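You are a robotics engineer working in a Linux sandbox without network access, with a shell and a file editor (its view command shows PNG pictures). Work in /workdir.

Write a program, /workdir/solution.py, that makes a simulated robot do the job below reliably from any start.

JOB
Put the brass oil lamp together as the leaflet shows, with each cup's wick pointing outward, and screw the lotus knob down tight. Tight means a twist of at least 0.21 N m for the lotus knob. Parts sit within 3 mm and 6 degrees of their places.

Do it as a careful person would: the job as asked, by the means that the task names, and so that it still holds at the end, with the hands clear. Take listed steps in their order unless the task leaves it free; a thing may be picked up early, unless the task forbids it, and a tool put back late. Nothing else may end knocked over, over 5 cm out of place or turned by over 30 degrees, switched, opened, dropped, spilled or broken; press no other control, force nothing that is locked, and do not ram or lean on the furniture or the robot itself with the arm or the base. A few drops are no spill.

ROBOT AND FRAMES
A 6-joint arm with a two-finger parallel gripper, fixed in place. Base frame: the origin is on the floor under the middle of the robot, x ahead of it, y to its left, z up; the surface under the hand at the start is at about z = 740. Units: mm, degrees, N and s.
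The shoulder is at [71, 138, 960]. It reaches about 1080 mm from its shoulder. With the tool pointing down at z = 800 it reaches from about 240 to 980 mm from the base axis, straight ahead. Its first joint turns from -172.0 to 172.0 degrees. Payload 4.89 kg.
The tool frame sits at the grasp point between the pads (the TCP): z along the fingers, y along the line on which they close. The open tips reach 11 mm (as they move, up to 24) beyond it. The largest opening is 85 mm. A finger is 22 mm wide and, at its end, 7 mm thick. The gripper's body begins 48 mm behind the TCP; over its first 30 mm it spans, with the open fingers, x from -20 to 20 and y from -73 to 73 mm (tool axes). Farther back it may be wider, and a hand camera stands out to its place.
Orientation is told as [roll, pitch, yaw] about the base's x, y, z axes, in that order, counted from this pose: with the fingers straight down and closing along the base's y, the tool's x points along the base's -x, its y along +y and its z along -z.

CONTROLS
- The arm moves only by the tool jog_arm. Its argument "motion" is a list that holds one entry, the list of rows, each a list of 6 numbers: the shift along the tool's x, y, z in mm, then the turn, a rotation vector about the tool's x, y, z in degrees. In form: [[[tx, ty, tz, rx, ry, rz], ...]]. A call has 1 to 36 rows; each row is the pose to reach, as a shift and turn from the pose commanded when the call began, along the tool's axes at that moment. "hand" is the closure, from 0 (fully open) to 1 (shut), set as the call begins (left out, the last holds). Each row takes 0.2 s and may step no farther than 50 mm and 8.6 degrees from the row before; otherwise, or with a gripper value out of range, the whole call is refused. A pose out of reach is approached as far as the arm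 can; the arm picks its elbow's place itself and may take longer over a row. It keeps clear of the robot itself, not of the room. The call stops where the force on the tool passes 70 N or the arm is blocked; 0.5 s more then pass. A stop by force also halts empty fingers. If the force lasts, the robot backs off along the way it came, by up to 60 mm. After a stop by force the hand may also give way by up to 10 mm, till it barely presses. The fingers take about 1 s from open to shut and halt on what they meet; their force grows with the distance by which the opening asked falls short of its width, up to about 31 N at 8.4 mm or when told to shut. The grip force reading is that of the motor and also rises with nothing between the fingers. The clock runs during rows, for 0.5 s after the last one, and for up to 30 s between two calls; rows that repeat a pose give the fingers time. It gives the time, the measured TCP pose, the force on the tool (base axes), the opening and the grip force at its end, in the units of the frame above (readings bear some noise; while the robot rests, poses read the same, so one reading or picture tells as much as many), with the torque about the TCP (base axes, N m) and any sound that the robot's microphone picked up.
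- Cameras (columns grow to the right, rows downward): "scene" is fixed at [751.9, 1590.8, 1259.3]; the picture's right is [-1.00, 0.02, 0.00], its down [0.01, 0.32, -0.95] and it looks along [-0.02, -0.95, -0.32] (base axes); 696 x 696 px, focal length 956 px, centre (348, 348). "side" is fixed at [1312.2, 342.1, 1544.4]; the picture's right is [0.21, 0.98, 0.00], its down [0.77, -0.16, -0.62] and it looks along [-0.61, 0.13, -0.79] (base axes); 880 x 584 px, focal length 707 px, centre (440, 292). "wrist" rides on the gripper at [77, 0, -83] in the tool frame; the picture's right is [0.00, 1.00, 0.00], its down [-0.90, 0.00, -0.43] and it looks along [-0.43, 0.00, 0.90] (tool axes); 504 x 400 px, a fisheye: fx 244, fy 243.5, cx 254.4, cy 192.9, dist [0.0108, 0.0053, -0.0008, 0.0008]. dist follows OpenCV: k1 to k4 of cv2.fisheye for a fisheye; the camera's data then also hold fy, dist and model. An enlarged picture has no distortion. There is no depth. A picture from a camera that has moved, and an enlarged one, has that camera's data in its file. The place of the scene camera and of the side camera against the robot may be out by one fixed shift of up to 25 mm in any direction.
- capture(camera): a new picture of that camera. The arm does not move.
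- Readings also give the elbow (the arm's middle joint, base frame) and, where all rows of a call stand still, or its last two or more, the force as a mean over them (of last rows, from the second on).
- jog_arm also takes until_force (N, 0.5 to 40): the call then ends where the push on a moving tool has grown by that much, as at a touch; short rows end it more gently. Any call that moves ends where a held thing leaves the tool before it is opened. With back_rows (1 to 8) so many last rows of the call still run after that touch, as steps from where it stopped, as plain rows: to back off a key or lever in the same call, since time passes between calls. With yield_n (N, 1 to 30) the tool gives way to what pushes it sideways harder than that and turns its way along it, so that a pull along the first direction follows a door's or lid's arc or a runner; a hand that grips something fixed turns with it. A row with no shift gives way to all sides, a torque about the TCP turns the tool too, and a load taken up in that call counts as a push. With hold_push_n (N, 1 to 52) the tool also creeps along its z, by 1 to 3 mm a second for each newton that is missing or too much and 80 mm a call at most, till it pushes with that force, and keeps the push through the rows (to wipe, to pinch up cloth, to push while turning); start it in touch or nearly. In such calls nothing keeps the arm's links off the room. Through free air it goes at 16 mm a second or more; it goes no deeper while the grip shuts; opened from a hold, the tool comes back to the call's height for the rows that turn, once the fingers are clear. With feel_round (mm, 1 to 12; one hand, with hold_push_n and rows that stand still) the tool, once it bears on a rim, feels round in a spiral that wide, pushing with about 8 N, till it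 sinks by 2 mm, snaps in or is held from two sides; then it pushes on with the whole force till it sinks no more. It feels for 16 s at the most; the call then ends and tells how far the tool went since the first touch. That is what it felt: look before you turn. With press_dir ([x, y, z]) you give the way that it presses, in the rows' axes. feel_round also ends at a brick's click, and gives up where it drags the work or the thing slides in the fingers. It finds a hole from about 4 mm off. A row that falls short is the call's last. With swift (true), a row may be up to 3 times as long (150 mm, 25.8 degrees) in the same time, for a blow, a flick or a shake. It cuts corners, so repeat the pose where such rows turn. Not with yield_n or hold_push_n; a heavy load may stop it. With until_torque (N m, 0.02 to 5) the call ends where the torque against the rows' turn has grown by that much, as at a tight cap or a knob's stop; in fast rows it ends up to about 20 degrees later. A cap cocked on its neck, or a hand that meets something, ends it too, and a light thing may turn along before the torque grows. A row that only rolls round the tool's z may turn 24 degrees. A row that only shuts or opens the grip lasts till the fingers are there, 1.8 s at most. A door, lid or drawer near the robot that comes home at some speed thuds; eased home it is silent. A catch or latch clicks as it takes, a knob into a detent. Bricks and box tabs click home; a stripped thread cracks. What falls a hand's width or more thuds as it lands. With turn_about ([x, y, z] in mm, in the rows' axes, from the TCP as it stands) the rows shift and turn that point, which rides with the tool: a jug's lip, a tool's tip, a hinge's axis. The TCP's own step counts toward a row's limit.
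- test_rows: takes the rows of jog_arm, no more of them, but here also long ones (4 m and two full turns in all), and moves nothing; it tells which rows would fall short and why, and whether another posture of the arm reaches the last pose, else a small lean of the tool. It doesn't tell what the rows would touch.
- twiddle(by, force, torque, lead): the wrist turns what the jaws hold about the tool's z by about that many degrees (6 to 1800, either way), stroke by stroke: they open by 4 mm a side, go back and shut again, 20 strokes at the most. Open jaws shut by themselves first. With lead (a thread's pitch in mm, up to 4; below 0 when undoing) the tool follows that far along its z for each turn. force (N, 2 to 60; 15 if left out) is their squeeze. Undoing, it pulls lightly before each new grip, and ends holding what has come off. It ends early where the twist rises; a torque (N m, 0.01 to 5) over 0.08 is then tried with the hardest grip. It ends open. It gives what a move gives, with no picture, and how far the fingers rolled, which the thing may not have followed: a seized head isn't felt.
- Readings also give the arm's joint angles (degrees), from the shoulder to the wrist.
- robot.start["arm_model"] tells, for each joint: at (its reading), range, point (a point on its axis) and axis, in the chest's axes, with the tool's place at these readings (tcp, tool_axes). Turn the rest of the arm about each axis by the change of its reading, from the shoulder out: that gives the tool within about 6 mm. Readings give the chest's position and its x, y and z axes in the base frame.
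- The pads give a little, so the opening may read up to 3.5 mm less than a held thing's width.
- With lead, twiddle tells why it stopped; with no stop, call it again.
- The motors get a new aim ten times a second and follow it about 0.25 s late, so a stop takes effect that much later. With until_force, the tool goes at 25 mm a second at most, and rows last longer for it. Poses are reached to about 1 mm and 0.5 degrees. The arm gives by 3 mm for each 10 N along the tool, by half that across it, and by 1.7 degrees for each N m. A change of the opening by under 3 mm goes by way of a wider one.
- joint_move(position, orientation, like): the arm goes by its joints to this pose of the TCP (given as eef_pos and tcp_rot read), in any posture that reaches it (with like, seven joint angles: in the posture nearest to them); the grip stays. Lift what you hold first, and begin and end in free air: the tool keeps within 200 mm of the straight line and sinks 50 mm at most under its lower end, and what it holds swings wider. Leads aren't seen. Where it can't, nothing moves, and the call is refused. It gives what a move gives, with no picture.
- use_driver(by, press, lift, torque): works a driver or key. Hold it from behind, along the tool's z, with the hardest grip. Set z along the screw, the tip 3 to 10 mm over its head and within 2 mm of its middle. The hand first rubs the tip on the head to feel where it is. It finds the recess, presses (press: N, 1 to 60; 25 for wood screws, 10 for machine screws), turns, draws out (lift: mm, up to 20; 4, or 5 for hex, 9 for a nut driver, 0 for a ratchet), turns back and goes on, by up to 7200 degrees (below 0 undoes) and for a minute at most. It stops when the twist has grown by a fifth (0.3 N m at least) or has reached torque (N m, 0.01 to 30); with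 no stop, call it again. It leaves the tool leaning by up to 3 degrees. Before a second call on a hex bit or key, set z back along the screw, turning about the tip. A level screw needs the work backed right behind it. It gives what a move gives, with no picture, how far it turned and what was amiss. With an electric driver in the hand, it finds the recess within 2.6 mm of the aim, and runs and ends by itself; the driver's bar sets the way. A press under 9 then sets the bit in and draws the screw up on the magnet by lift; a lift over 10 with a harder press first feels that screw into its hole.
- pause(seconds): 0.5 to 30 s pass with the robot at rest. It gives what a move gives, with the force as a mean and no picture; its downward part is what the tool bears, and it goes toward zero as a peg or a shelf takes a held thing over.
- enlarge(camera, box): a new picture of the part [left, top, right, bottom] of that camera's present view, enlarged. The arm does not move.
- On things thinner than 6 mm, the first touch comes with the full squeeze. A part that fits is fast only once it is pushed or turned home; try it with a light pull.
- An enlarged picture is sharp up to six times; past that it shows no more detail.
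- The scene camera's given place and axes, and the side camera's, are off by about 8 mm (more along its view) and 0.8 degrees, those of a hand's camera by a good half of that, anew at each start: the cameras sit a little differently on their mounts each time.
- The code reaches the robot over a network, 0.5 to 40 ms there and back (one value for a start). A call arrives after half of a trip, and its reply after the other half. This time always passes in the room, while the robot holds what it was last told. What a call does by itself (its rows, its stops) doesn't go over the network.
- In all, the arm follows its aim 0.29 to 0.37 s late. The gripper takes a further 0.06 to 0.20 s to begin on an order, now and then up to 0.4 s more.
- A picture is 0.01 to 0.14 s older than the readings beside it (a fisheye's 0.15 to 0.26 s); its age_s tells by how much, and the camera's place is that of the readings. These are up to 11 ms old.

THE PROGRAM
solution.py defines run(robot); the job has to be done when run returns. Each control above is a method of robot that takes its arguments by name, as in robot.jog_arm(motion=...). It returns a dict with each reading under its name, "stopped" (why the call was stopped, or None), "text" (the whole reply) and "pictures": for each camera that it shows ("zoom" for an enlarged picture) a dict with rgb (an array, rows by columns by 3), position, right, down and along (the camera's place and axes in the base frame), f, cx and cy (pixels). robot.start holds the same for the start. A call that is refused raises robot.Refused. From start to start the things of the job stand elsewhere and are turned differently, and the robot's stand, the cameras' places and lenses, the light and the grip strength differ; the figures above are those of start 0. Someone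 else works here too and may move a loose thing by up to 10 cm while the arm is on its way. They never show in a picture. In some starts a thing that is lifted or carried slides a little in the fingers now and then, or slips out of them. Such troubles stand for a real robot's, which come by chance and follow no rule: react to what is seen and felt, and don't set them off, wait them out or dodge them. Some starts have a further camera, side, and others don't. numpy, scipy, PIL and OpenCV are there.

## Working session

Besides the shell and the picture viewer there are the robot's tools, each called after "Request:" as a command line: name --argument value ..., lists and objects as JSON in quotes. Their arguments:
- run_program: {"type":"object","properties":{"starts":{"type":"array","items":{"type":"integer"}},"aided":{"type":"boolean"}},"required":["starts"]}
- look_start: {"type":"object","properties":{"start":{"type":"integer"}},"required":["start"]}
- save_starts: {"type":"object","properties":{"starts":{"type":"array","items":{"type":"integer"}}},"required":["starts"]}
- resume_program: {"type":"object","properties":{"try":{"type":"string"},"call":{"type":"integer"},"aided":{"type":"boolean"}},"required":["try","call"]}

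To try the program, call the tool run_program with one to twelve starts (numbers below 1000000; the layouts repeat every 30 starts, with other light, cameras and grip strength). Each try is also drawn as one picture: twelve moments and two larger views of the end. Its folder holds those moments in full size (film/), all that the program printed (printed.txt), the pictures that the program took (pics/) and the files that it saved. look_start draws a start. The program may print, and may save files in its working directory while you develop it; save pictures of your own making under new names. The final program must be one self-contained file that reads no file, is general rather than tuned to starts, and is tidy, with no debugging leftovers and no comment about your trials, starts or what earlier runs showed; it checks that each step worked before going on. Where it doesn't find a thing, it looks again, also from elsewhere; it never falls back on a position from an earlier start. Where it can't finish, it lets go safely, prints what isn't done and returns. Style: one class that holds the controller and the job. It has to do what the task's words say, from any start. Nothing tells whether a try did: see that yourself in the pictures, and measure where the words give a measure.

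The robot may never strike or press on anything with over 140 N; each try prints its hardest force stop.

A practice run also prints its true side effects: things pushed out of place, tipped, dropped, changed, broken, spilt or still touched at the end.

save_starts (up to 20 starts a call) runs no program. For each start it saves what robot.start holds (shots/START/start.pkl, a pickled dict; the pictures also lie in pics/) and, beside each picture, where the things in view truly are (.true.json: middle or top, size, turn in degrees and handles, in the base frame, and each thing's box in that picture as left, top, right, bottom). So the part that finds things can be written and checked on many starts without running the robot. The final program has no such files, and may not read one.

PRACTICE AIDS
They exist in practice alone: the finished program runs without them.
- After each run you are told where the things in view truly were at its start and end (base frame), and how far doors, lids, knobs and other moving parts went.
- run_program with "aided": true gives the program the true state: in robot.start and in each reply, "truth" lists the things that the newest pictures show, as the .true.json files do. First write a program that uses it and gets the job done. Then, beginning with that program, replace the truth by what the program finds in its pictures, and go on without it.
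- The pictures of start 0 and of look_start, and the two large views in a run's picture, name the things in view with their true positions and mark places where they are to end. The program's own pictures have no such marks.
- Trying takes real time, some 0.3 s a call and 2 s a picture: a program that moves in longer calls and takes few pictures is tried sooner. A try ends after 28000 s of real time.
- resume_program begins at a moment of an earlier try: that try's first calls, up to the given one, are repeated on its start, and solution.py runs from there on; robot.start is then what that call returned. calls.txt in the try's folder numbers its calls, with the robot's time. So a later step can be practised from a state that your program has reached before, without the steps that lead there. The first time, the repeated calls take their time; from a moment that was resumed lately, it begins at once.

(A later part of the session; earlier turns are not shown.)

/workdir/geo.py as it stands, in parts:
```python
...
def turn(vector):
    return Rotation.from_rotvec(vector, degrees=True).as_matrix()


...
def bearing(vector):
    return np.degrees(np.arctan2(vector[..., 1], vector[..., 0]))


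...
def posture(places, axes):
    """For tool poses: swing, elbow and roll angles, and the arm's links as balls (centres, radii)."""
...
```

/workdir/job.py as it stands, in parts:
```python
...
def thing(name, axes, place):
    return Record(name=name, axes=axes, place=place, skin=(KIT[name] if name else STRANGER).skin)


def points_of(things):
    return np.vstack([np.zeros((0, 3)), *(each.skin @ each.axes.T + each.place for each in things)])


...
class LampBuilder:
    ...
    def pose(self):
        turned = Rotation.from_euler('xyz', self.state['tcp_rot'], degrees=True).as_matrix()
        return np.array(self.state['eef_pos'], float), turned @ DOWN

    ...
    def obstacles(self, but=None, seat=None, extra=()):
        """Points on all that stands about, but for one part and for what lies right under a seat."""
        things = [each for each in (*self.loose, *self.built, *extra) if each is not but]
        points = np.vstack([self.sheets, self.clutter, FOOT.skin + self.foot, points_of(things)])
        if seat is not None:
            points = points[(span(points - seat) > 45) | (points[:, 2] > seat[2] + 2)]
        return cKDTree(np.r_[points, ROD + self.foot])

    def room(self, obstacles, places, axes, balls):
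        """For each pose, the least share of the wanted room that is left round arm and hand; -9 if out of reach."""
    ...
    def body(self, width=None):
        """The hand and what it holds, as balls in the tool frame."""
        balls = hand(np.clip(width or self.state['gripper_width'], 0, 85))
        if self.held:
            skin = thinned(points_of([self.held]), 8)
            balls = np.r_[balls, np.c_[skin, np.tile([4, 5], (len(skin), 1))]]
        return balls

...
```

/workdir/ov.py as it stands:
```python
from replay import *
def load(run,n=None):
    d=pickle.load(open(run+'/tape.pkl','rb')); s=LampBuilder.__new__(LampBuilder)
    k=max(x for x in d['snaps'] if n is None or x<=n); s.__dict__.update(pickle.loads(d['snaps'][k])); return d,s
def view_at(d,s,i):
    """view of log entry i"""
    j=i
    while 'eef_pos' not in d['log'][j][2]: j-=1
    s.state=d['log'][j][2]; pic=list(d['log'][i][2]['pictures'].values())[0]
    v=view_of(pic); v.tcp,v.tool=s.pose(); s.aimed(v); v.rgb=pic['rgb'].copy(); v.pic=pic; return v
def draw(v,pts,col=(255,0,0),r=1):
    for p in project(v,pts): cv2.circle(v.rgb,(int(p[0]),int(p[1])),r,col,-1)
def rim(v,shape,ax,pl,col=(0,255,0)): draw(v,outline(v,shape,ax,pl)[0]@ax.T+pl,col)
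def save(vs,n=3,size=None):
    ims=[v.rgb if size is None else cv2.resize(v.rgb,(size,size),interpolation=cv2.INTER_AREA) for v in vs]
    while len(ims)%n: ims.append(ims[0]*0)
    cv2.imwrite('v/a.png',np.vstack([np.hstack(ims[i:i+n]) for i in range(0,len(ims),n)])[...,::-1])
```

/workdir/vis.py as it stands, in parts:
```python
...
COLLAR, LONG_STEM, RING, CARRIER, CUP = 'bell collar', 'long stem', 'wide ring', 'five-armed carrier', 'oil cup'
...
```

Request:
run_program --starts '[1,2,4,7,8,9,10,12]' --aided true

```text
start 1: the program ran to its end; ended at 676 s after 409 calls; force stops 0; side effects: lamp bud is still touched; picture: runs/022_start1/film.png
truly, at the start (base frame, mm): lamp foot middle [101.0, 806.0, 855.0], turned 176.0 degrees; bell collar middle [443.0, 861.0, 752.0], turned -105.0 degrees; long stem middle [361.0, 880.0, 765.0], turned 148.0 degrees; wide ring middle [285.0, 837.0, 749.0], turned 58.0 degrees; five-armed carrier middle [427.0, 623.0, 751.0], turned -180.0 degrees; short stem middle [199.0, 761.0, 758.0], turned -82.0 degrees; top bowl middle [261.0, 650.0, 753.0], turned -155.0 degrees; small bead middle [150.0, 613.0, 747.0], turned 165.0 degrees; oil cup middle [246.0, 915.0, 754.0], turned 91.0 degrees; oil cup middle [170.0, 679.0, 754.0], turned -80.0 degrees; oil cup middle [-63.0, 814.0, 754.0], turned -86.0 degrees; oil cup middle [-7.0, 563.0, 754.0], turned 77.0 degrees; oil cup middle [35.0, 670.0, 754.0], turned -59.0 degrees; lotus knob middle [-6.0, 790.0, 766.0], turned 94.0 degrees; leaflet middle [-310.0, 406.0, 873.0], turned -180.0 degrees; star die middle [-120.0, 595.0, 748.0], turned 0.0 degrees
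truly, at the end (base frame, mm): lamp foot middle [100.0, 806.0, 855.0], turned 176.0 degrees; bell collar middle [101.0, 806.0, 782.0], turned -105.0 degrees; long stem middle [101.0, 806.0, 819.0], turned 137.0 degrees; wide ring middle [101.0, 805.0, 853.0], turned 58.0 degrees; five-armed carrier middle [96.0, 810.0, 873.0], turned -137.0 degrees; short stem middle [101.0, 806.0, 902.0], turned -82.0 degrees; top bowl middle [101.0, 806.0, 933.0], turned -154.0 degrees; small bead middle [100.0, 806.0, 953.0], turned 173.0 degrees; oil cup middle [109.0, 736.0, 881.0], turned -86.0 degrees; oil cup middle [37.0, 776.0, 881.0], turned -155.0 degrees; oil cup middle [52.0, 857.0, 881.0], turned 132.0 degrees; oil cup middle [135.0, 867.0, 881.0], turned 58.0 degrees; oil cup middle [170.0, 792.0, 881.0], turned -9.0 degrees; lotus knob middle [114.0, 758.0, 1075.0], turned -177.0 degrees; press barrel middle [-130.0, 765.0, 768.0], turned 0.0 degrees; wooden piston middle [-130.0, 680.0, 776.0], turned 0.0 degrees
[356 587s] TROUBLE text=the lotus knob was not found
[383 632s] TROUBLE text=the lotus knob was not found
[409 676s] TROUBLE text=the lotus knob was not found
built 12

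start 2: the program ran to its end; ended at 238 s after 184 calls; force stops 0; side effects: none; picture: runs/022_start2/film.png
truly, at the start (base frame, mm): lamp foot middle [316.0, 813.0, 855.0], turned 176.0 degrees; bell collar middle [432.0, 844.0, 752.0], turned 35.0 degrees; long stem middle [448.0, 737.0, 765.0], turned 142.0 degrees; wide ring middle [534.0, 873.0, 749.0], turned 55.0 degrees; five-armed carrier middle [503.0, 616.0, 751.0], turned 10.0 degrees; short stem middle [275.0, 510.0, 758.0], turned 124.0 degrees; top bowl middle [355.0, 662.0, 753.0], turned -101.0 degrees; small bead middle [75.0, 632.0, 747.0], turned 179.0 degrees; oil cup middle [245.0, 698.0, 754.0], turned 138.0 degrees; oil cup middle [156.0, 742.0, 754.0], turned -74.0 degrees; oil cup middle [-17.0, 789.0, 754.0], turned -80.0 degrees; oil cup middle [153.0, 611.0, 754.0], turned 99.0 degrees; oil cup middle [200.0, 832.0, 754.0], turned 0.0 degrees; lotus knob middle [44.0, 748.0, 766.0], turned 84.0 degrees; wooden piston middle [-80.0, 630.0, 776.0], turned 0.0 degrees; star die middle [-70.0, 545.0, 748.0], turned 0.0 degrees
truly, at the end (base frame, mm): lamp foot middle [316.0, 813.0, 855.0], turned 176.0 degrees; bell collar middle [316.0, 813.0, 782.0], turned 35.0 degrees; long stem middle [327.0, 685.0, 759.0], turned -73.0 degrees; wide ring middle [534.0, 873.0, 749.0], turned 55.0 degrees; five-armed carrier middle [503.0, 616.0, 751.0], turned 10.0 degrees; short stem middle [275.0, 510.0, 758.0], turned 124.0 degrees; top bowl middle [354.0, 662.0, 756.0], turned -103.0 degrees; small bead middle [75.0, 632.0, 747.0], turned 179.0 degrees; oil cup middle [245.0, 698.0, 754.0], turned 138.0 degrees; oil cup middle [156.0, 742.0, 754.0], turned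 -74.0 degrees; oil cup middle [-17.0, 789.0, 754.0], turned -80.0 degrees; oil cup middle [153.0, 611.0, 754.0], turned 99.0 degrees; oil cup middle [200.0, 832.0, 754.0], turned 0.0 degrees; lotus knob middle [44.0, 748.0, 766.0], turned 84.0 degrees
[137 194s] TROUBLE text=the long stem did not go home
[139 198s] TROUBLE text=stopped in row 5: the held thing left the tool; the commanded pose is now the measured one
[184 238s] stock WRONG None [357.0, 662.3, 739.7] 0.0 top bowl [354.0, 662.0, 756.0] -103.0 13 10
[184 238s] TROUBLE text=the long stem was not found
built 1

start 4: the program ran to its end; ended at 844 s after 446 calls; force stops 0; side effects: none; picture: runs/022_start4/film.png
truly, at the start (base frame, mm): lamp foot middle [252.0, 767.0, 855.0], turned -175.0 degrees; bell collar middle [303.0, 885.0, 752.0], turned 144.0 degrees; long stem middle [374.0, 814.0, 765.0], turned -123.0 degrees; wide ring middle [495.0, 785.0, 749.0], turned -34.0 degrees; five-armed carrier middle [447.0, 653.0, 751.0], turned 180.0 degrees; short stem middle [387.0, 754.0, 758.0], turned 164.0 degrees; top bowl middle [293.0, 613.0, 753.0], turned -56.0 degrees; small bead middle [82.0, 565.0, 747.0], turned 93.0 degrees; oil cup middle [176.0, 931.0, 754.0], turned -3.0 degrees; oil cup middle [174.0, 614.0, 754.0], turned 132.0 degrees; oil cup middle [21.0, 790.0, 754.0], turned -4.0 degrees; oil cup middle [104.0, 860.0, 754.0], turned -141.0 degrees; oil cup middle [37.0, 711.0, 754.0], turned -136.0 degrees; lotus knob middle [-67.0, 792.0, 766.0], turned 65.0 degrees; leaflet middle [-310.0, 406.0, 873.0], turned 180.0 degrees; star die middle [-120.0, 595.0, 748.0], turned 0.0 degrees
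truly, at the end (base frame, mm): lamp foot middle [252.0, 767.0, 855.0], turned -175.0 degrees; bell collar middle [251.0, 767.0, 782.0], turned 150.0 degrees; long stem middle [252.0, 767.0, 819.0], turned -132.0 degrees; wide ring middle [251.0, 768.0, 853.0], turned -41.0 degrees; five-armed carrier middle [249.0, 773.0, 873.0], turned -156.0 degrees; short stem middle [252.0, 767.0, 902.0], turned 166.0 degrees; top bowl middle [252.0, 768.0, 933.0], turned -59.0 degrees; small bead middle [252.0, 768.0, 953.0], turned 93.0 degrees; oil cup middle [236.0, 699.0, 881.0], turned -100.0 degrees; oil cup middle [223.0, 832.0, 881.0], turned 111.0 degrees; oil cup middle [304.0, 814.0, 881.0], turned 41.0 degrees; oil cup middle [182.0, 760.0, 881.0], turned -173.0 degrees; oil cup middle [312.0, 731.0, 881.0], turned -29.0 degrees; lotus knob middle [252.0, 767.0, 986.0], turned 23.0 degrees; leaflet middle [257.0, 415.0, 873.0], turned 179.0 degrees
[248 388s] TROUBLE text=stopped in row 12: the held thing left the tool; the commanded pose is now the measured one
built 13

start 7: the program ran to its end; ended at 532 s after 342 calls; force stops 0; side effects: none; picture: runs/022_start7/film.png
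truly, at the start (base frame, mm): lamp foot middle [299.0, 748.0, 855.0], turned -179.0 degrees; bell collar middle [164.0, 844.0, 752.0], turned 178.0 degrees; long stem middle [402.0, 832.0, 765.0], turned -83.0 degrees; wide ring middle [472.0, 755.0, 749.0], turned 68.0 degrees; five-armed carrier middle [474.0, 644.0, 751.0], turned 3.0 degrees; short stem middle [531.0, 843.0, 758.0], turned 167.0 degrees; top bowl middle [276.0, 571.0, 753.0], turned -18.0 degrees; small bead middle [395.0, 530.0, 747.0], turned -5.0 degrees; oil cup middle [214.0, 928.0, 754.0], turned -134.0 degrees; oil cup middle [49.0, 831.0, 754.0], turned 80.0 degrees; oil cup middle [336.0, 885.0, 754.0], turned 69.0 degrees; oil cup middle [-12.0, 871.0, 754.0], turned -97.0 degrees; oil cup middle [124.0, 624.0, 754.0], turned 106.0 degrees; lotus knob middle [64.0, 590.0, 766.0], turned 39.0 degrees; leaflet middle [350.0, 394.0, 873.0], turned 180.0 degrees
truly, at the end (base frame, mm): lamp foot middle [299.0, 748.0, 855.0], turned -179.0 degrees; bell collar middle [300.0, 748.0, 782.0], turned 177.0 degrees; long stem middle [299.0, 748.0, 819.0], turned -84.0 degrees; wide ring middle [299.0, 749.0, 853.0], turned 68.0 degrees; five-armed carrier middle [297.0, 742.0, 873.0], turned -15.0 degrees; short stem middle [531.0, 843.0, 758.0], turned 167.0 degrees; top bowl middle [276.0, 571.0, 753.0], turned -18.0 degrees; small bead middle [395.0, 530.0, 747.0], turned -5.0 degrees; oil cup middle [228.0, 745.0, 881.0], turned -178.0 degrees; oil cup middle [353.0, 792.0, 881.0], turned 36.0 degrees; oil cup middle [336.0, 885.0, 754.0], turned 69.0 degrees; oil cup middle [358.0, 709.0, 881.0], turned -31.0 degrees; oil cup middle [274.0, 814.0, 881.0], turned 110.0 degrees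; lotus knob middle [64.0, 590.0, 766.0], turned 39.0 degrees; leaflet middle [350.0, 394.0, 873.0], turned 180.0 degrees
[271 439s] TROUBLE text=there is no room to take the oil cup
[307 483s] TROUBLE text=there is no room to take the oil cup
[342 532s] TROUBLE text=there is no room to take the oil cup
built 8

start 8: the program ran to its end; ended at 763 s after 369 calls; force stops 0; side effects: none; picture: runs/022_start8/film.png
truly, at the start (base frame, mm): lamp foot middle [615.0, 470.0, 855.0], turned -39.0 degrees; bell collar middle [903.0, 319.0, 752.0], turned -110.0 degrees; long stem middle [828.0, 461.0, 765.0], turned 162.0 degrees; wide ring middle [805.0, 252.0, 749.0], turned -68.0 degrees; five-armed carrier middle [698.0, 155.0, 751.0], turned 138.0 degrees; short stem middle [976.0, 305.0, 758.0], turned 17.0 degrees; top bowl middle [561.0, 290.0, 753.0], turned -48.0 degrees; small bead middle [463.0, 436.0, 747.0], turned 74.0 degrees; oil cup middle [754.0, 382.0, 754.0], turned 101.0 degrees; oil cup middle [556.0, 657.0, 754.0], turned 167.0 degrees; oil cup middle [512.0, 565.0, 754.0], turned -129.0 degrees; oil cup middle [440.0, 500.0, 754.0], turned 48.0 degrees; oil cup middle [754.0, 488.0, 754.0], turned -42.0 degrees; lotus knob middle [389.0, 539.0, 766.0], turned 122.0 degrees; star die middle [301.0, 541.0, 748.0], turned -45.0 degrees; wooden piston middle [354.0, 608.0, 776.0], turned -45.0 degrees
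truly, at the end (base frame, mm): lamp foot middle [615.0, 470.0, 855.0], turned -39.0 degrees; bell collar middle [615.0, 471.0, 782.0], turned -110.0 degrees; long stem middle [615.0, 470.0, 819.0], turned 162.0 degrees; wide ring middle [615.0, 470.0, 853.0], turned -69.0 degrees; five-armed carrier middle [617.0, 476.0, 873.0], turned 166.0 degrees; short stem middle [615.0, 470.0, 902.0], turned 16.0 degrees; top bowl middle [615.0, 470.0, 933.0], turned -48.0 degrees; small bead middle [615.0, 470.0, 953.0], turned 76.0 degrees; oil cup middle [633.0, 538.0, 881.0], turned 72.0 degrees; oil cup middle [561.0, 426.0, 881.0], turned -141.0 degrees; oil cup middle [641.0, 404.0, 881.0], turned -67.0 degrees; oil cup middle [685.0, 474.0, 881.0], turned -1.0 degrees; oil cup middle [556.0, 508.0, 881.0], turned 149.0 degrees; lotus knob middle [615.0, 470.0, 986.0], turned 101.0 degrees; press barrel middle [414.0, 668.0, 768.0], turned -45.0 degrees; wooden piston middle [354.0, 608.0, 776.0], turned -45.0 degrees
built 13

start 9: the program ran to its end; ended at 549 s after 338 calls; force stops 0; side effects: lamp cup4 on the floor; picture: runs/022_start9/film.png
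truly, at the start (base frame, mm): lamp foot middle [300.0, 705.0, 855.0], turned -180.0 degrees; bell collar middle [259.0, 850.0, 752.0], turned -91.0 degrees; long stem middle [487.0, 736.0, 765.0], turned -5.0 degrees; wide ring middle [420.0, 783.0, 749.0], turned -83.0 degrees; five-armed carrier middle [481.0, 563.0, 751.0], turned 171.0 degrees; short stem middle [470.0, 841.0, 758.0], turned -155.0 degrees; top bowl middle [328.0, 528.0, 753.0], turned -46.0 degrees; small bead middle [186.0, 647.0, 747.0], turned -43.0 degrees; oil cup middle [25.0, 638.0, 754.0], turned 111.0 degrees; oil cup middle [36.0, 772.0, 754.0], turned -120.0 degrees; oil cup middle [47.0, 493.0, 754.0], turned 46.0 degrees; oil cup middle [193.0, 805.0, 754.0], turned 88.0 degrees; oil cup middle [204.0, 530.0, 754.0], turned -45.0 degrees; lotus knob middle [121.0, 760.0, 766.0], turned -36.0 degrees; star die middle [-70.0, 545.0, 748.0], turned 0.0 degrees; leaflet middle [334.0, 341.0, 873.0], turned 175.0 degrees
truly, at the end (base frame, mm): lamp foot middle [301.0, 705.0, 855.0], turned -180.0 degrees; bell collar middle [300.0, 705.0, 782.0], turned -86.0 degrees; long stem middle [301.0, 704.0, 819.0], turned -2.0 degrees; wide ring middle [301.0, 704.0, 853.0], turned -89.0 degrees; five-armed carrier middle [295.0, 707.0, 874.0], turned -114.0 degrees; short stem middle [470.0, 841.0, 758.0], turned -155.0 degrees; top bowl middle [328.0, 527.0, 753.0], turned -45.0 degrees; small bead middle [186.0, 647.0, 747.0], turned -43.0 degrees; oil cup middle [309.0, 775.0, 878.0], turned 84.0 degrees; oil cup middle [370.0, 719.0, 879.0], turned 10.0 degrees; oil cup middle [287.0, 590.0, 760.0], turned -143.0 degrees; oil cup middle [479.0, 551.0, 754.0], turned -106.0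 degrees; oil cup middle [1416.0, 1697.0, 17.0], turned 37.0 degrees; lotus knob middle [121.0, 760.0, 766.0], turned -36.0 degrees
[302 477s] TROUBLE text=the lamp is no longer where it was
[325 524s] TROUBLE text=the lamp foot was not found
[338 549s] TROUBLE text=the lamp foot was not found
built 8

start 10: the program ran to its end; ended at 244 s after 196 calls; force stops 0; side effects: none; picture: runs/022_start10/film.png
truly, at the start (base frame, mm): lamp foot middle [339.0, 698.0, 855.0], turned 173.0 degrees; bell collar middle [476.0, 859.0, 752.0], turned 0.0 degrees; long stem middle [552.0, 817.0, 765.0], turned 37.0 degrees; wide ring middle [392.0, 833.0, 749.0], turned 69.0 degrees; five-armed carrier middle [530.0, 592.0, 751.0], turned 83.0 degrees; short stem middle [582.0, 742.0, 758.0], turned -46.0 degrees; top bowl middle [352.0, 545.0, 753.0], turned 60.0 degrees; small bead middle [93.0, 544.0, 747.0], turned 48.0 degrees; oil cup middle [196.0, 806.0, 754.0], turned 142.0 degrees; oil cup middle [487.0, 746.0, 754.0], turned -133.0 degrees; oil cup middle [155.0, 591.0, 754.0], turned -116.0 degrees; oil cup middle [281.0, 845.0, 754.0], turned 22.0 degrees; oil cup middle [153.0, 672.0, 754.0], turned 58.0 degrees; lotus knob middle [235.0, 589.0, 766.0], turned -57.0 degrees; leaflet middle [358.0, 353.0, 873.0], turned 173.0 degrees
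truly, at the end (base frame, mm): lamp foot middle [339.0, 698.0, 855.0], turned 173.0 degrees; bell collar middle [561.0, 862.0, 752.0], turned -1.0 degrees; long stem middle [552.0, 817.0, 765.0], turned 37.0 degrees; wide ring middle [392.0, 833.0, 749.0], turned 69.0 degrees; five-armed carrier middle [530.0, 592.0, 751.0], turned 83.0 degrees; short stem middle [582.0, 742.0, 758.0], turned -46.0 degrees; top bowl middle [352.0, 545.0, 753.0], turned 60.0 degrees; small bead middle [93.0, 544.0, 747.0], turned 48.0 degrees; oil cup middle [196.0, 806.0, 754.0], turned 142.0 degrees; oil cup middle [487.0, 746.0, 754.0], turned -133.0 degrees; oil cup middle [155.0, 591.0, 754.0], turned -116.0 degrees; oil cup middle [281.0, 845.0, 754.0], turned 22.0 degrees; oil cup middle [153.0, 672.0, 754.0], turned 58.0 degrees; lotus knob middle [235.0, 589.0, 766.0], turned -57.0 degrees; leaflet middle [358.0, 353.0, 873.0], turned 173.0 degrees
[100 143s] TROUBLE text=the fingers did not close on the bell collar
[147 186s] TROUBLE text=there is no room to take the bell collar
[196 244s] TROUBLE text=there is no room to take the bell collar
built 0

start 12: the program ran to its end; ended at 670 s after 433 calls; force stops 0; side effects: lamp bud is still touched; picture: runs/022_start12/film.png
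truly, at the start (base frame, mm): lamp foot middle [351.0, 677.0, 855.0], turned -168.0 degrees; bell collar middle [185.0, 732.0, 752.0], turned -2.0 degrees; long stem middle [513.0, 770.0, 765.0], turned 164.0 degrees; wide ring middle [533.0, 701.0, 749.0], turned -68.0 degrees; five-armed carrier middle [544.0, 561.0, 751.0], turned 177.0 degrees; short stem middle [597.0, 804.0, 758.0], turned 120.0 degrees; top bowl middle [336.0, 523.0, 753.0], turned 89.0 degrees; small bead middle [281.0, 798.0, 747.0], turned 9.0 degrees; oil cup middle [77.0, 850.0, 754.0], turned -5.0 degrees; oil cup middle [231.0, 562.0, 754.0], turned -93.0 degrees; oil cup middle [123.0, 486.0, 754.0], turned -99.0 degrees; oil cup middle [161.0, 636.0, 754.0], turned -144.0 degrees; oil cup middle [152.0, 559.0, 754.0], turned 132.0 degrees; lotus knob middle [447.0, 821.0, 766.0], turned -122.0 degrees; leaflet middle [400.0, 351.0, 873.0], turned -175.0 degrees
truly, at the end (base frame, mm): lamp foot middle [351.0, 677.0, 855.0], turned -168.0 degrees; bell collar middle [352.0, 676.0, 782.0], turned 26.0 degrees; long stem middle [352.0, 677.0, 819.0], turned 161.0 degrees; wide ring middle [351.0, 677.0, 853.0], turned -68.0 degrees; five-armed carrier middle [350.0, 683.0, 873.0], turned -169.0 degrees; short stem middle [351.0, 677.0, 902.0], turned 120.0 degrees; top bowl middle [351.0, 678.0, 933.0], turned 88.0 degrees; small bead middle [351.0, 678.0, 953.0], turned 9.0 degrees; oil cup middle [413.0, 711.0, 881.0], turned 30.0 degrees; oil cup middle [404.0, 630.0, 881.0], turned -42.0 degrees; oil cup middle [323.0, 613.0, 881.0], turned -113.0 degrees; oil cup middle [282.0, 685.0, 881.0], turned 174.0 degrees; oil cup middle [337.0, 746.0, 881.0], turned 103.0 degrees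; lotus knob middle [355.0, 649.0, 1077.0], turned -146.0 degrees; leaflet middle [400.0, 351.0, 873.0], turned -175.0 degrees
[162 250s] TROUBLE text=the fingers did not close on the five-armed carrier
[409 631s] TROUBLE text=the lotus knob was not found
[433 670s] TROUBLE text=the lotus knob was not found
built 12
```

```bash
cd /workdir; for s in 1 12; do echo == $s; grep -A14 'plan lotus' runs/022_start$s/log.txt | cut -c1-200|head -16; done; echo == 12; grep -B4 -A3 'did not close' runs/022_start12/log.txt | cut -c1-200; echo == 2; tail -22 runs/022_start2/log.txt | cut -c1-220; echo == 10; cat runs/022_start10/log.txt | cut -c1-200
```

```text
== 1
[344 561s] plan lotus knob room -1.39 tilt 0 yaw 150.0 end 0.0
[344 561s] plan lotus knob room 1.0 tilt 20 yaw 24.0 end 0.0
[348 570s] seen [0.17, 0.38, 0.0] 0.67 dyaw 0.0
[350 577s] gripped 28.7 41.5 [0.7, 0.5, 2.1]
[351 577s] held [-0.73, 0.0, -0.21] [0.0, -6.0, 0.0] 0.5 tr 0 0.0
[356 587s] held [0.11, 0.0, -0.67] [-0.0, -1.0, 0.0] 0.73 tr 0 1.0 same=0.53
[356 587s] TROUBLE text=the lotus knob was not found
[359 590s] held [0.06, 0.0, -0.41] [0.0, -0.4, -0.0] 0.76 tr 0 0.0 same=0.58
[372 613s] lamp [-0.26, 0.02, 0.0] 0.0 0.6
[383 632s] stock 0
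[383 632s] TROUBLE text=the lotus knob was not found
[386 637s] held [0.34, 0.0, -0.54] [0.0, -1.0, -0.0] 0.6 tr 1 0.0 same=0.47
[398 657s] lamp [-0.21, -0.04, 0.0] 0.0 0.6
[409 676s] stock 0
[409 676s] TROUBLE text=the lotus knob was not found
== 12
[397 610s] plan lotus knob room 0.69 tilt 0 yaw 330.0 end 0.0
[397 610s] plan lotus knob room 1.0 tilt 6 yaw 120.0 end 0.0
[401 618s] seen [0.3, 0.22, 0.0] 0.51 dyaw 0.0
[403 624s] gripped 28.4 19.8 [-0.4, 0.1, 0.5]
[404 624s] held [0.31, 0.0, -0.04] [-0.0, 0.9, -0.0] 0.65 tr 0 0.0
[409 631s] held [0.44, 0.0, -0.28] [-0.0, 0.6, -0.0] 0.6 tr 0 0.0 same=0.6
[409 631s] TROUBLE text=the lotus knob was not found
[412 634s] held [0.51, 0.0, -0.49] [-0.0, 0.4, -0.0] 0.59 tr 0 -0.0 same=0.6
[424 652s] lamp [-0.11, 0.07, 0.0] 0.1 0.61
[433 670s] stock 0
[433 670s] TROUBLE text=the lotus knob was not found
== 12
[158 240s] placed  0 844.0
[158 240s] plan five-armed carrier room 1.0 tilt 20 yaw 186.0 end 30.7
[160 245s] seen [-1.03, 0.18, 0.0] 0.84 dyaw 0.0
[162 250s] gripped 0.0 16.0 [0.2, 0.0, 0.0]
[162 250s] TROUBLE text=the fingers did not close on the five-armed carrier
[176 270s] lamp [0.05, -0.09, 0.0] 0.0 0.79
[210 291s] stock 10
[210 291s] plan five-armed carrier room 1.0 tilt 20 yaw 150.0 end 30.7
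== 2
[103 136s] gripped 43.4 22.9 [-1.2, 1.1, 2.7]
[104 136s] held [0.04, 0.0, 0.37] [-0.0, 0.4, 0.0] 0.56 tr 0 0.0
[109 142s] held [0.15, 0.0, 2.14] [0.0, 3.2, -0.0] 0.55 tr 0 0.0 same=0.53
[110 142s] lamp [0.66, -0.04, 0.0] 0.0 0.88 s[0.4, 0.7, 5.3] s[-0.8, 0.5, 5.3] s[-0.1, -0.6, 3.4] s[-0.0, -0.6, 1.6]
[115 149s] entered [0.5, 0.7, -5.5] [0.0, 0.8, -2.3] 
[116 158s] slid [-0.6, 0.5, 5.2] [3.7, -2.7, -0.3] 
[117 159s] lowered [-0.6, 0.1, -0.2] [0.2, -0.5, 4.4]  push=5.46
[119 163s] placed  0 770.0
[119 163s] plan long stem room 1.0 tilt 36 yaw 120.0 end 0.0
[121 168s] seen [-0.18, 0.22, 0.0] 0.75 dyaw 0.0
[123 173s] gripped 24.0 23.1 [0.1, -0.3, -0.1]
[124 173s] held [0.19, 0.0, -0.45] [0.0, -0.4, -0.0] 0.44 tr 1 0.0
[129 179s] held [2.22, 0.0, 5.45] [0.0, -4.4, -0.0] 0.67 tr 4 -7.0 same=0.11
[130 179s] lamp [0.36, -0.15, 0.0] 0.0 0.87 s[1.4, -1.6, 7.3] s[1.3, 2.2, 6.0] s[-0.6, 0.4, 2.8] s[-0.7, -0.3, 0.2]
[135 186s] entered [0.5, -0.3, -5.5] [0.0, 0.0, -1.2] 
[136 193s] slid [-0.5, 1.5, 5.6] [0.2, -0.2, 3.1] 
[137 194s] lowered [-0.0, 1.5, 5.4] [-2.0, 5.1, 13.4]  push=14.49
[137 194s] TROUBLE text=the long stem did not go home
[139 198s] TROUBLE text=stopped in row 5: the held thing left the tool; the commanded pose is now the measured one
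[151 217s] lamp [-0.09, -0.26, 0.0] 0.0 0.78
[184 238s] stock WRONG None [357.0, 662.3, 739.7] 0.0 top bowl [354.0, 662.0, 756.0] -103.0 13 10
[184 238s] TROUBLE text=the long stem was not found
== 10
[65 98s] lamp [-0.24, -0.06, 0.0] 0.0 0.69
[96 119s] stock 13
[96 119s] plan bell collar room 0.94 tilt 42 yaw 78.0 end -36.0
[98 138s] seen [0.51, 0.39, 0.0] 0.76 dyaw 0.0
[100 143s] gripped 0.0 18.7 [-0.2, -0.8, -0.3]
[100 143s] TROUBLE text=the fingers did not close on the bell collar
[114 165s] lamp [0.08, -0.05, 0.0] 0.0 0.7
[147 186s] stock 12
[147 186s] plan bell collar room -0.18 tilt 42 yaw 72.0 end -18.0
[147 186s] plan bell collar room -0.18 tilt 42 yaw 72.0 end -72.0
[147 186s] TROUBLE text=there is no room to take the bell collar
[159 223s] lamp [-0.19, -0.02, 0.0] 0.0 0.68
[196 244s] stock 12
[196 244s] plan bell collar room -0.18 tilt 42 yaw 72.0 end -18.0
[196 244s] plan bell collar room -0.18 tilt 42 yaw 72.0 end -12.0
[196 244s] TROUBLE text=there is no room to take the bell collar
```

```bash
cd /workdir && echo == 9; tail -62 runs/022_start9/log.txt | cut -c1-200; echo == 4; grep -B6 -A6 'TROUBLE' runs/022_start4/log.txt | cut -c1-200
```

```text
== 9
[190 289s] slid [0.0, -0.3, 4.2] [0.1, 0.2, -2.8] 
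[191 290s] lowered [-0.5, 0.6, 0.2] [1.7, -0.3, 1.4]  push=2.77
[193 293s] placed  0 862.0
[197 300s] check [-0.33, 0.38, 0.0] 4.4 0.81
[197 300s] plan oil cup room 1.0 tilt 0 yaw 132.0 end 39.6
[199 305s] seen [0.41, 0.91, 0.0] 0.7 dyaw -2.0
[201 310s] gripped 35.5 40.1 [-0.6, -0.7, 0.2]
[202 310s] held [0.14, 0.0, 0.07] [0.0, 1.5, -0.0] 0.68 tr 0 0.0
[207 318s] held [-0.5, 0.0, 0.68] [0.0, 1.0, 0.0] 0.61 tr 0 0.0 same=0.6
[208 318s] lamp [-0.33, 0.04, 0.0] -0.0 0.74 s[0.7, -0.9, 7.9] s[0.6, -0.1, 5.5] s[0.8, 0.0, 4.2] s[-0.1, -0.1, 0.6]
[213 325s] entered [0.1, -0.3, -5.7] [-0.4, -1.1, 0.6] 
[214 326s] lowered [-0.3, 0.8, -1.1] [0.1, 0.7, 0.7]  push=1.45
[215 328s] lowered [0.1, -0.0, -1.9] [-0.5, 0.2, 3.2]  push=4.21
[217 330s] placed -2.0 0 867.0
[221 337s] check [-0.19, -0.25, 0.0] -0.4 0.69
[221 337s] plan oil cup room 1.0 tilt 0 yaw 132.0 end 111.2
[223 342s] seen [0.08, 0.78, 0.0] 0.67 dyaw 2.0
[225 347s] gripped 35.6 42.1 [0.3, -0.3, 0.0]
[226 347s] held [0.03, 0.0, 0.01] [0.0, 1.6, -0.0] 0.7 tr 0 0.0
[232 358s] held [-1.52, 0.0, 2.07] [0.0, 4.8, -0.0] 0.39 tr 1 1.0 same=0.32
[233 358s] lamp [0.88, -0.84, 0.0] -0.4 0.63 s[0.3, 0.4, 6.4]
[235 362s] entered [-0.9, 0.8, -4.1] [-0.5, -1.2, 0.5] 
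[236 364s] lowered [0.4, -0.0, -2.2] [0.2, -1.3, 0.8]  push=2.0
[237 365s] lowered [0.7, 0.1, -2.5] [1.4, -3.3, 3.6]  push=5.11
[239 367s] placed -1.0 4 862.0
[243 376s] check [0.48, -0.46, 0.0] -0.7 0.53
[243 376s] plan oil cup room 1.0 tilt 0 yaw 90.0 end -33.5
[245 380s] seen [0.47, 0.82, 0.0] 0.71 dyaw 1.0
[247 385s] gripped 36.0 41.7 [0.3, 0.6, 0.4]
[248 385s] held [0.48, 0.0, 0.18] [-0.0, 0.9, 0.0] 0.68 tr 0 0.0
[253 392s] held [-0.32, 0.0, 0.78] [-0.0, 0.2, 0.0] 0.34 tr 0 -0.0 same=0.34
[254 392s] lamp [-0.44, -0.18, 0.0] -1.7 0.61 s[-0.8, 1.4, 7.6] s[0.6, -0.9, 4.5] s[-0.6, 0.9, 3.3] s[0.2, 0.3, 2.1]
[259 399s] entered [-0.4, -0.3, -5.7] [0.9, 0.7, -0.6] 
[260 401s] lowered [-0.1, -0.0, -0.9] [-1.2, 0.2, 2.5]  push=3.13
[262 403s] placed 1.0 3 865.0
[267 414s] check [0.69, 0.71, 0.0] -0.2 0.48
[267 414s] plan oil cup room 1.0 tilt -6 yaw 78.0 end 182.4
[269 420s] seen [0.13, 0.81, 0.0] 0.6 dyaw 0.0
[271 426s] gripped 35.4 40.5 [0.2, -0.7, 0.3]
[272 426s] held [0.17, 0.0, 0.43] [0.0, 2.0, -0.0] 0.67 tr 0 0.0
[275 432s] held [-0.66, 0.0, 0.99] [0.0, 0.8, -0.0] 0.54 tr 0 1.0 same=0.5
[276 432s] lamp [-0.49, -0.29, 0.0] 0.0 0.53 s[1.3, 0.2, 7.2] s[-1.2, -0.1, 5.2] s[-1.0, -1.2, 3.9] s[-0.1, 0.9, 1.6]
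[281 439s] entered [0.5, -0.8, -6.3] [-1.5, 0.2, 0.2] 
[282 440s] lowered [0.1, 0.3, -0.8] [-0.8, -0.3, 1.7]  push=2.32
[283 441s] lowered [0.1, 0.2, -1.9] [1.4, 0.3, 4.9]  push=4.63
[285 444s] placed -2.0 0 867.0
[290 456s] check [-0.26, -0.51, 0.0] -0.7 0.65
[290 456s] plan oil cup room 1.0 tilt 12 yaw 66.0 end 253.7
[294 464s] seen [0.53, 0.34, 0.0] 0.71 dyaw -2.0
[296 470s] gripped 35.8 41.6 [-0.8, -0.2, -0.6]
[297 470s] held [0.22, 0.0, -0.28] [0.0, 1.5, -0.0] 0.69 tr 0 0.0
[301 477s] held [0.43, 0.0, -0.48] [0.0, 1.8, -0.0] 0.6 tr 0 -0.0 same=0.59
[302 477s] lamp [0.03, -0.09, 0.0] -5.0 0.08
[302 477s] TROUBLE text=the lamp is no longer where it was
[307 491s] held [0.38, 0.0, -0.22] [0.0, 1.6, -0.0] 0.67 tr 0 1.0 same=0.63
[308 493s] slid [-0.9, -0.1, 3.5] [0.2, -0.1, -0.1] 
[309 494s] lowered [0.4, 0.1, -0.3] [-0.5, -0.6, 3.4]  push=2.57
[311 497s] placed -98.0 3 863.0
[325 524s] lamp [-0.06, 5.03, 0.0] -6.3 0.15
[325 524s] TROUBLE text=the lamp foot was not found
[338 549s] lamp [-5.22, 4.98, 0.0] -5.5 0.16
[338 549s] TROUBLE text=the lamp foot was not found
== 4
[236 362s] placed -3.0 4 862.0
[240 371s] check [0.06, 0.18, 0.0] -0.9 0.51
[240 371s] plan oil cup room 1.0 tilt 0 yaw 192.0 end -28.8
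[242 376s] seen [-0.3, -0.26, 0.0] 0.72 dyaw 0.0
[244 381s] gripped 35.7 43.7 [0.3, 0.1, 1.0]
[245 381s] held [0.33, 0.0, -0.03] [-0.0, 1.7, -0.0] 0.69 tr 0 0.0
[248 388s] TROUBLE text=stopped in row 12: the held thing left the tool; the commanded pose is now the measured one
[260 407s] lamp [-0.32, -0.12, 0.0] 0.2 0.57
[286 432s] stock 7
[286 432s] plan oil cup room 1.0 tilt 0 yaw 318.0 end -28.6
[288 438s] seen [0.5, 0.06, 0.0] 0.65 dyaw -1.0
[290 443s] gripped 35.7 43.9 [0.2, -0.2, -0.3]
[291 443s] held [0.1, 0.0, 0.17] [-0.0, 1.4, -0.0] 0.71 tr 0 0.0
```

View /workdir/runs/022_start9/film.png

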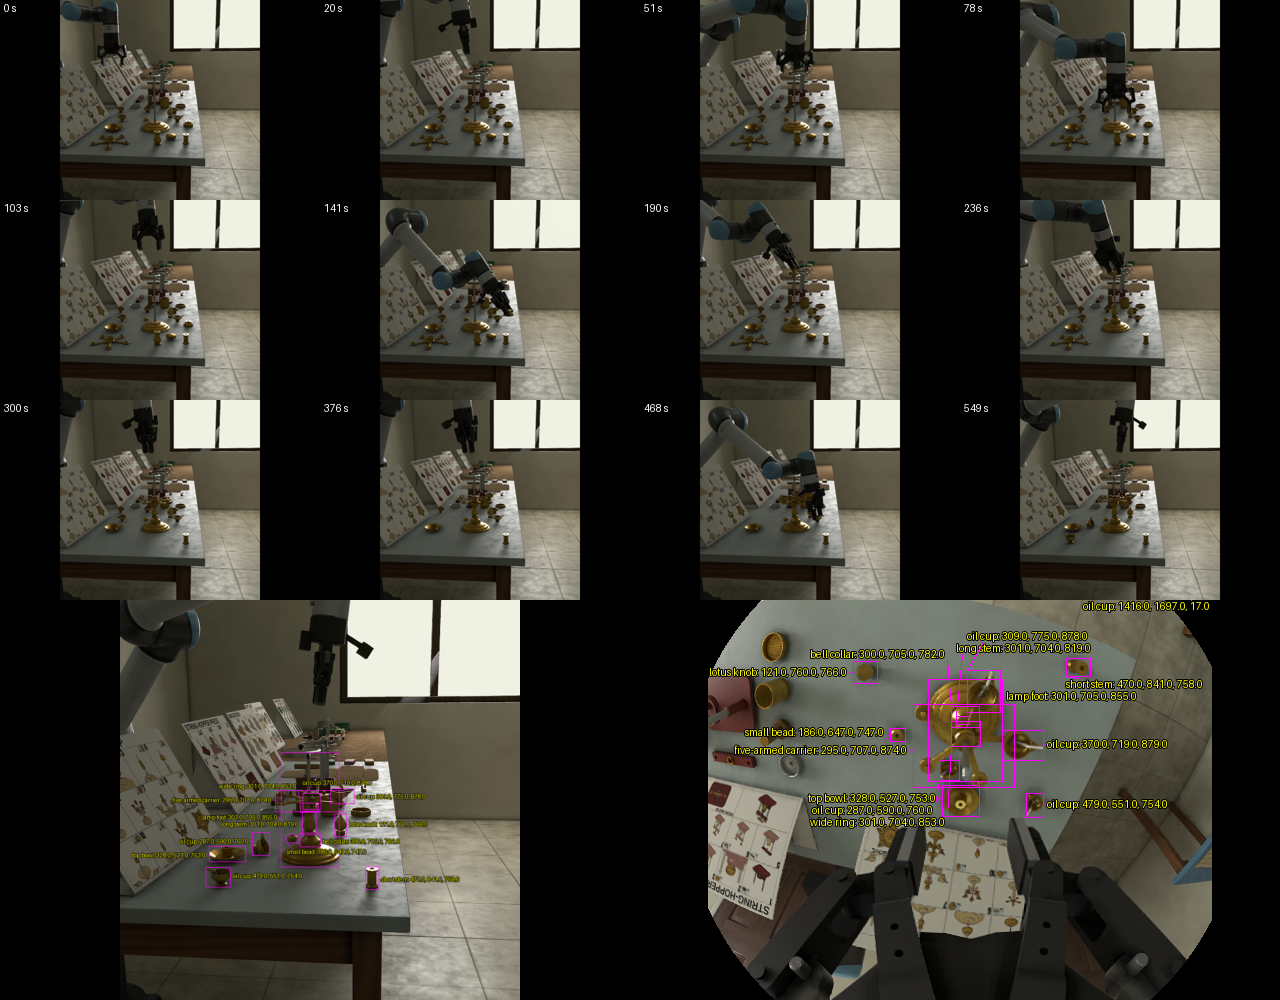

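```bash
cd /workdir && cat > calls.py <<'EOF'
import pickle,sys,numpy as np
d=pickle.load(open(sys.argv[1]+'/tape.pkl','rb')); a,b=int(sys.argv[2]),int(sys.argv[3]); names=sys.argv[4:]
for i in range(a-1,min(b,len(d['log']))):
    n,k,r=d['log'][i]
    o=[i+1,n[:3]]
    if 'eef_pos' in r: o+=[round(r['clock']),r['eef_pos'],[round(x) for x in r['tcp_rot']],'w',r['gripper_width'],r['wrist_force'],(r['stopped'] or '')[:45],r.get('sound') or r.get('sounds') or '']
    for t in r.get('truth') or []:
        if any(x in t['name'] for x in names): o+=['|',*[int(x) for x in t['centre']],f"y{t['yaw']:.0f}",f"t{t['tilt']}"]
    print(*o)
EOF
python3 calls.py runs/022_start9 289 312 carrier cup | cut -c1-330; python3 - <<'EOF'
import pickle
d=pickle.load(open('/workdir/runs/022_start4/tape.pkl','rb'))
r=d['log'][247][2]; print(list(r)); print(r['text'])
EOF
```

```text
289 jog 456 [321.2, 682.5, 1089.7] [0, -8, 131] w 46.4 [-0.5, -0.2, -0.1]   | 298 710 873 y-160 t0 | 356 747 881 y37 t0 | 359 665 881 y-33 t0 | 230 703 881 y-180 t0 | 193 805 754 y88 t0 | 277 771 881 y109 t0
290 enl | 298 710 873 y-160 t0 | 356 747 881 y37 t0 | 359 665 881 y-33 t0 | 230 703 881 y-180 t0 | 193 805 754 y88 t0 | 277 771 881 y109 t0
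291 jog 459 [319.3, 689.2, 1111.2] [0, -8, 129] w 50.5 [-0.5, 0.5, -1.0]   | 298 710 873 y-160 t0 | 356 747 881 y37 t0 | 359 665 881 y-33 t0 | 230 703 881 y-180 t0 | 193 805 754 y88 t0 | 277 771 881 y109 t0
292 jog 462 [193.3, 791.2, 1110.0] [0, -12, 68] w 50.5 [-0.4, -0.7, 0.0]   | 298 710 873 y-160 t0 | 356 747 881 y37 t0 | 359 665 881 y-33 t0 | 230 703 881 y-180 t0 | 193 805 754 y88 t0 | 277 771 881 y109 t0
293 jog 464 [191.9, 795.6, 836.1] [0, -12, 66] w 50.5 [0.4, 0.3, 1.0]   | 298 710 873 y-160 t0 | 356 747 881 y37 t0 | 359 665 881 y-33 t0 | 230 703 881 y-180 t0 | 193 805 754 y88 t0 | 277 771 881 y109 t0
294 enl | 298 710 873 y-160 t0 | 356 747 881 y37 t0 | 359 665 881 y-33 t0 | 230 703 881 y-180 t0 | 193 805 754 y88 t0 | 277 771 881 y109 t0
295 jog 468 [190.7, 798.2, 775.2] [0, -12, 66] w 50.5 [-0.5, -0.4, -0.2]   | 298 710 873 y-160 t0 | 356 747 881 y37 t0 | 359 665 881 y-33 t0 | 230 703 881 y-180 t0 | 193 805 754 y88 t0 | 277 771 881 y109 t0
296 jog 470 [190.8, 798.1, 775.5] [0, -12, 66] w 35.8 [-0.8, -0.2, -0.6]   | 298 710 873 y-160 t0 | 356 747 881 y37 t0 | 359 665 881 y-33 t0 | 230 703 881 y-180 t0 | 192 806 754 y88 t0 | 277 771 881 y109 t0
297 enl | 298 710 873 y-160 t0 | 356 747 881 y37 t0 | 359 665 881 y-33 t0 | 230 703 881 y-180 t0 | 192 806 754 y88 t0 | 277 771 881 y109 t0
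298 jog 471 [191.0, 798.7, 825.7] [0, -12, 66] w 35.8 [0.2, 0.2, -0.7]   | 298 710 873 y-160 t0 | 356 747 881 y37 t0 | 359 665 881 y-33 t0 | 230 703 881 y-180 t0 | 192 806 804 y88 t1 | 277 771 881 y109 t0
299 jog 476 [280.5, 650.7, 930.6] [0, -12, -134] w 35.8 [0.0, -0.5, -0.5]   | 295 707 874 y-114 t3 | 309 775 878 y84 t3 | 370 719 879 y10 t3 | 287 590 760 y-143 t65 | 277 644 909 y-113 t0 | 1416 1697 17 y37 t65
300 jog 477 [282.9, 644.9, 935.8] [0, -12, -127] w 35.8 [0.3, 0.7, -0.6]   | 295 707 874 y-114 t3 | 309 775 878 y84 t3 | 370 719 879 y10 t3 | 287 590 760 y-143 t65 | 281 637 914 y-106 t0 | 1416 1697 17 y37 t65
301 enl | 295 707 874 y-114 t3 | 309 775 878 y84 t3 | 370 719 879 y10 t3 | 287 590 760 y-143 t65 | 281 637 914 y-106 t0 | 1416 1697 17 y37 t65
302 enl | 295 707 874 y-114 t3 | 309 775 878 y84 t3 | 370 719 879 y10 t3 | 287 590 760 y-143 t65 | 281 637 914 y-106 t0 | 1416 1697 17 y37 t65
303 jog 478 [281.5, 643.0, 1024.1] [0, -12, -127] w 35.8 [-0.6, -0.7, -0.3]   | 295 707 874 y-114 t3 | 309 775 878 y84 t3 | 370 719 879 y10 t3 | 287 590 760 y-143 t65 | 279 636 1002 y-106 t0 | 1416 1697 17 y37 t65
304 jog 484 [375.0, 614.0, 925.8] [0, -12, 73] w 35.8 [0.0, 0.2, 0.1]   | 295 707 874 y-114 t3 | 309 775 878 y84 t3 | 370 719 879 y10 t3 | 287 590 760 y-143 t65 | 375 622 904 y95 t0 | 1416 1697 17 y37 t65
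305 jog 489 [458.4, 571.0, 827.4] [0, -12, -86] w 35.8 [0.0, 0.2, -1.5]   | 295 707 874 y-114 t3 | 309 775 878 y84 t3 | 370 719 879 y10 t3 | 287 590 760 y-143 t65 | 462 564 806 y-64 t0 | 1416 1697 17 y37 t65
306 jog 491 [481.7, 558.7, 800.1] [0, -12, -127] w 35.8 [0.3, -0.6, -0.1]   | 295 707 874 y-114 t3 | 309 775 878 y84 t3 | 370 719 879 y10 t3 | 287 590 760 y-143 t65 | 479 552 779 y-106 t0 | 1416 1697 17 y37 t65
307 enl | 295 707 874 y-114 t3 | 309 775 878 y84 t3 | 370 719 879 y10 t3 | 287 590 760 y-143 t65 | 479 552 779 y-106 t0 | 1416 1697 17 y37 t65
308 jog 493 [480.2, 557.8, 779.0] [0, -12, -127] w 35.8 [0.2, -0.1, -0.1]   | 295 707 874 y-114 t3 | 309 775 878 y84 t3 | 370 719 879 y10 t3 | 287 590 760 y-143 t65 | 478 551 757 y-106 t0 | 1416 1697 17 y37 t65
309 jog 494 [481.5, 558.0, 775.2] [0, -12, -127] w 35.8 [-0.5, -0.6, 3.4]   | 295 707 874 y-114 t3 | 309 775 878 y84 t3 | 370 719 879 y10 t3 | 287 590 760 y-143 t65 | 479 551 754 y-106 t0 | 1416 1697 17 y37 t65
310 jog 496 [481.6, 557.8, 774.3] [0, -12, -127] w 46.1 [0.6, -0.2, -0.4]   | 295 707 874 y-114 t3 | 309 775 878 y84 t3 | 370 719 879 y10 t3 | 287 590 760 y-143 t65 | 479 551 754 y-106 t0 | 1416 1697 17 y37 t65
311 jog 497 [481.5, 557.7, 824.9] [0, -12, -127] w 46.1 [1.0, 0.0, -0.1]   | 295 707 874 y-114 t3 | 309 775 878 y84 t3 | 370 719 879 y10 t3 | 287 590 760 y-143 t65 | 479 551 754 y-106 t0 | 1416 1697 17 y37 t65
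312 jog 502 [415.2, 636.4, 946.1] [0, -10, 33] w 46.1 [0.4, -0.4, 0.6]   | 295 707 874 y-114 t3 | 309 775 878 y84 t3 | 370 719 879 y10 t3 | 287 590 760 y-143 t65 | 479 551 754 y-106 t0 | 1416 1697 17 y37 t65
['stopped', 'text', 'clock', 'eef_pos', 'tcp_rot', 'wrist_force', 'wrist_torque', 'gripper_width', 'grasp_force', 'joint angles', 'elbow', "joints allow a turn about the tool's z of", 'chest position', 'chest axes', 'heard', 'stopped in row 12', 'truth', 'pictures']
clock: 388.2
eef_pos: [105.9, 707.4, 1011.7]
tcp_rot: [0.3, 0.0, 114.0]
wrist_force: [0.8, 0.0, -0.2]
wrist_torque: [0.0, 0.03, -0.02]
gripper_width: 0.2
grasp_force: 34.9
joint angles: [75.3, 29.9, 0.0, 71.0, 100.7, 89.7, -38.7]
elbow: [104.8, 210.4, 1329.3]
joints allow a turn about the tool's z of: [210.0, -130.0]
chest position: [0.1, 0.1, 959.9]
chest axes: [[1.0, -0.0002, -0.0001], [0.0002, 1.0, 0.0001], [0.0001, -0.0001, 1.0]]
heard: thud
stopped in row 12: the held thing left the tool; the commanded pose is now the measured one
```

```bash
cd /workdir && cat > t12.py <<'EOF'
from ov import *
d,s=load('runs/022_start9',296)
s.state=d['log'][295][2]; tcp,tool=s.pose()
part=[p for p in s.loose if p.name==CUP][0]
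s.held=thing(CUP,tool.T@part.axes,(part.place-tcp)@tool*[1,0,1]); s.loose.remove(part) if 0 else None
s.loose=[p for p in s.loose if p is not part]
s.state=d['log'][297][2]; here,frame=s.pose()
rows=np.array(d['log'][298][1]['motion'][0]); P=here+rows[:,:3]@frame.T; A=frame@turn(rows[:,3:])
ob=cKDTree(points_of(s.built)); b=s.body()
for p,a in zip(P,A):
    c=p+b[:,:3]@a.T; g=ob.query(c)[0]-b[:,3]; i=g.argmin()
    sw,bend,roll,_,_=posture(p[None],a[None])
    print(np.round(p),round(float(bearing(a[:,1])-90)),'gap',round(g[i],1),np.round(b[i]),'roll',np.round(roll),np.round(s.room(s.obstacles(),p[None],a[None],b*[1,1,1,1,3]),2))
print(d['log'][297][2]['joint angles'],d['log'][298][2]['joint angles'],d['log'][298][2]['text'][-300:])
EOF
python3 t12.py
```

```text
[196. 793. 830.] 73 gap 7.4 [ -6. -56. -70.   9.   8.] roll [-2.] [0.31]
[200. 786. 835.] 80 gap 2.6 [ -6. -52. -60.   9.   8.] roll [-10.] [0.11]
[205. 780. 839.] 87 gap -1.4 [  6. -52. -60.   9.   8.] roll [-18.] [-0.06]
[210. 774. 844.] -266 gap -6.1 [  6. -48. -50.   9.   8.] roll [-26.] [-0.26]
[214. 768. 849.] -259 gap -6.7 [  6. -44. -40.   9.   8.] roll [-33.] [-0.28]
[218. 761. 853.] -252 gap -7.2 [  6. -44. -40.   9.   8.] roll [-41.] [-0.3]
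[223. 755. 858.] -245 gap -5.6 [ -6. -44. -28.   7.   8.] roll [-49.] [-0.23]
[227. 749. 862.] -238 gap -5.0 [  6. -34. -24.   7.   8.] roll [-57.] [-0.21]
[231. 742. 867.] -231 gap -6.4 [  6. -34. -24.   7.   8.] roll [-65.] [-0.27]
[235. 736. 871.] -225 gap -6.2 [  6.  25. -11.   7.   6.] roll [-72.] [-0.35]
[239. 729. 876.] -218 gap -6.0 [ 6. 24. -1.  7.  6.] roll [-80.] [-0.33]
[243. 723. 881.] -211 gap -5.8 [ -6.  25. -11.   7.   6.] roll [-88.] [-0.32]
[247. 717. 885.] -204 gap -4.0 [  6.  25. -11.   7.   6.] roll [-95.] [-0.22]
[251. 710. 890.] -197 gap -5.8 [-6. 24. -1.  7.  6.] roll [-103.] [-0.32]
[254. 704. 894.] -190 gap -3.1 [ 1.  7. 32.  4.  5.] roll [-110.] [-0.21]
[258. 697. 899.] -183 gap -3.2 [ 11. -10.  34.   4.   5.] roll [-118.] [-0.21]
[261. 691. 904.] -176 gap -2.4 [-21.   5.  16.   4.   5.] roll [-125.] [-0.16]
[265. 684. 908.] -169 gap -2.2 [-12.  -9.  23.   4.   5.] roll [-132.] [-0.15]
[268. 677. 913.] -162 gap -0.2 [ -8. -21.  20.   4.   5.] roll [-139.] [-0.02]
[271. 671. 917.] -155 gap 5.9 [ -8. -21.  20.   4.   5.] roll [-146.] [0.31]
[274. 664. 922.] -148 gap 14.5 [  0. -21.  20.   4.   5.] roll [-153.] [0.5]
[277. 658. 926.] -141 gap 13.7 [-2.  6. 37.  4.  5.] roll [-160.] [0.77]
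[280. 651. 931.] -134 gap 16.8 [-2.  6. 37.  4.  5.] roll [-167.] [1.08]
[71.5, 48.0, 0.0, 73.0, 132.8, 91.2, 5.4] [59.0, 35.9, 0.0, 71.5, 95.5, 87.2, -167.1] th: 35.8
grasp_force: 42.1
joint angles: [59.0, 35.9, 0.0, 71.5, 95.5, 87.2, -167.1]
elbow: [181.5, 216.8, 1303.6]
joints allow a turn about the tool's z of: [340.0, 0.0]
chest position: [-0.3, -0.1, 959.9]
chest axes: [[1.0, 0.0, 0.0], [0.0, 1.0, 0.0], [0.0, 0.0, 1.0]]
heard: thud, thud, thud, thud
```

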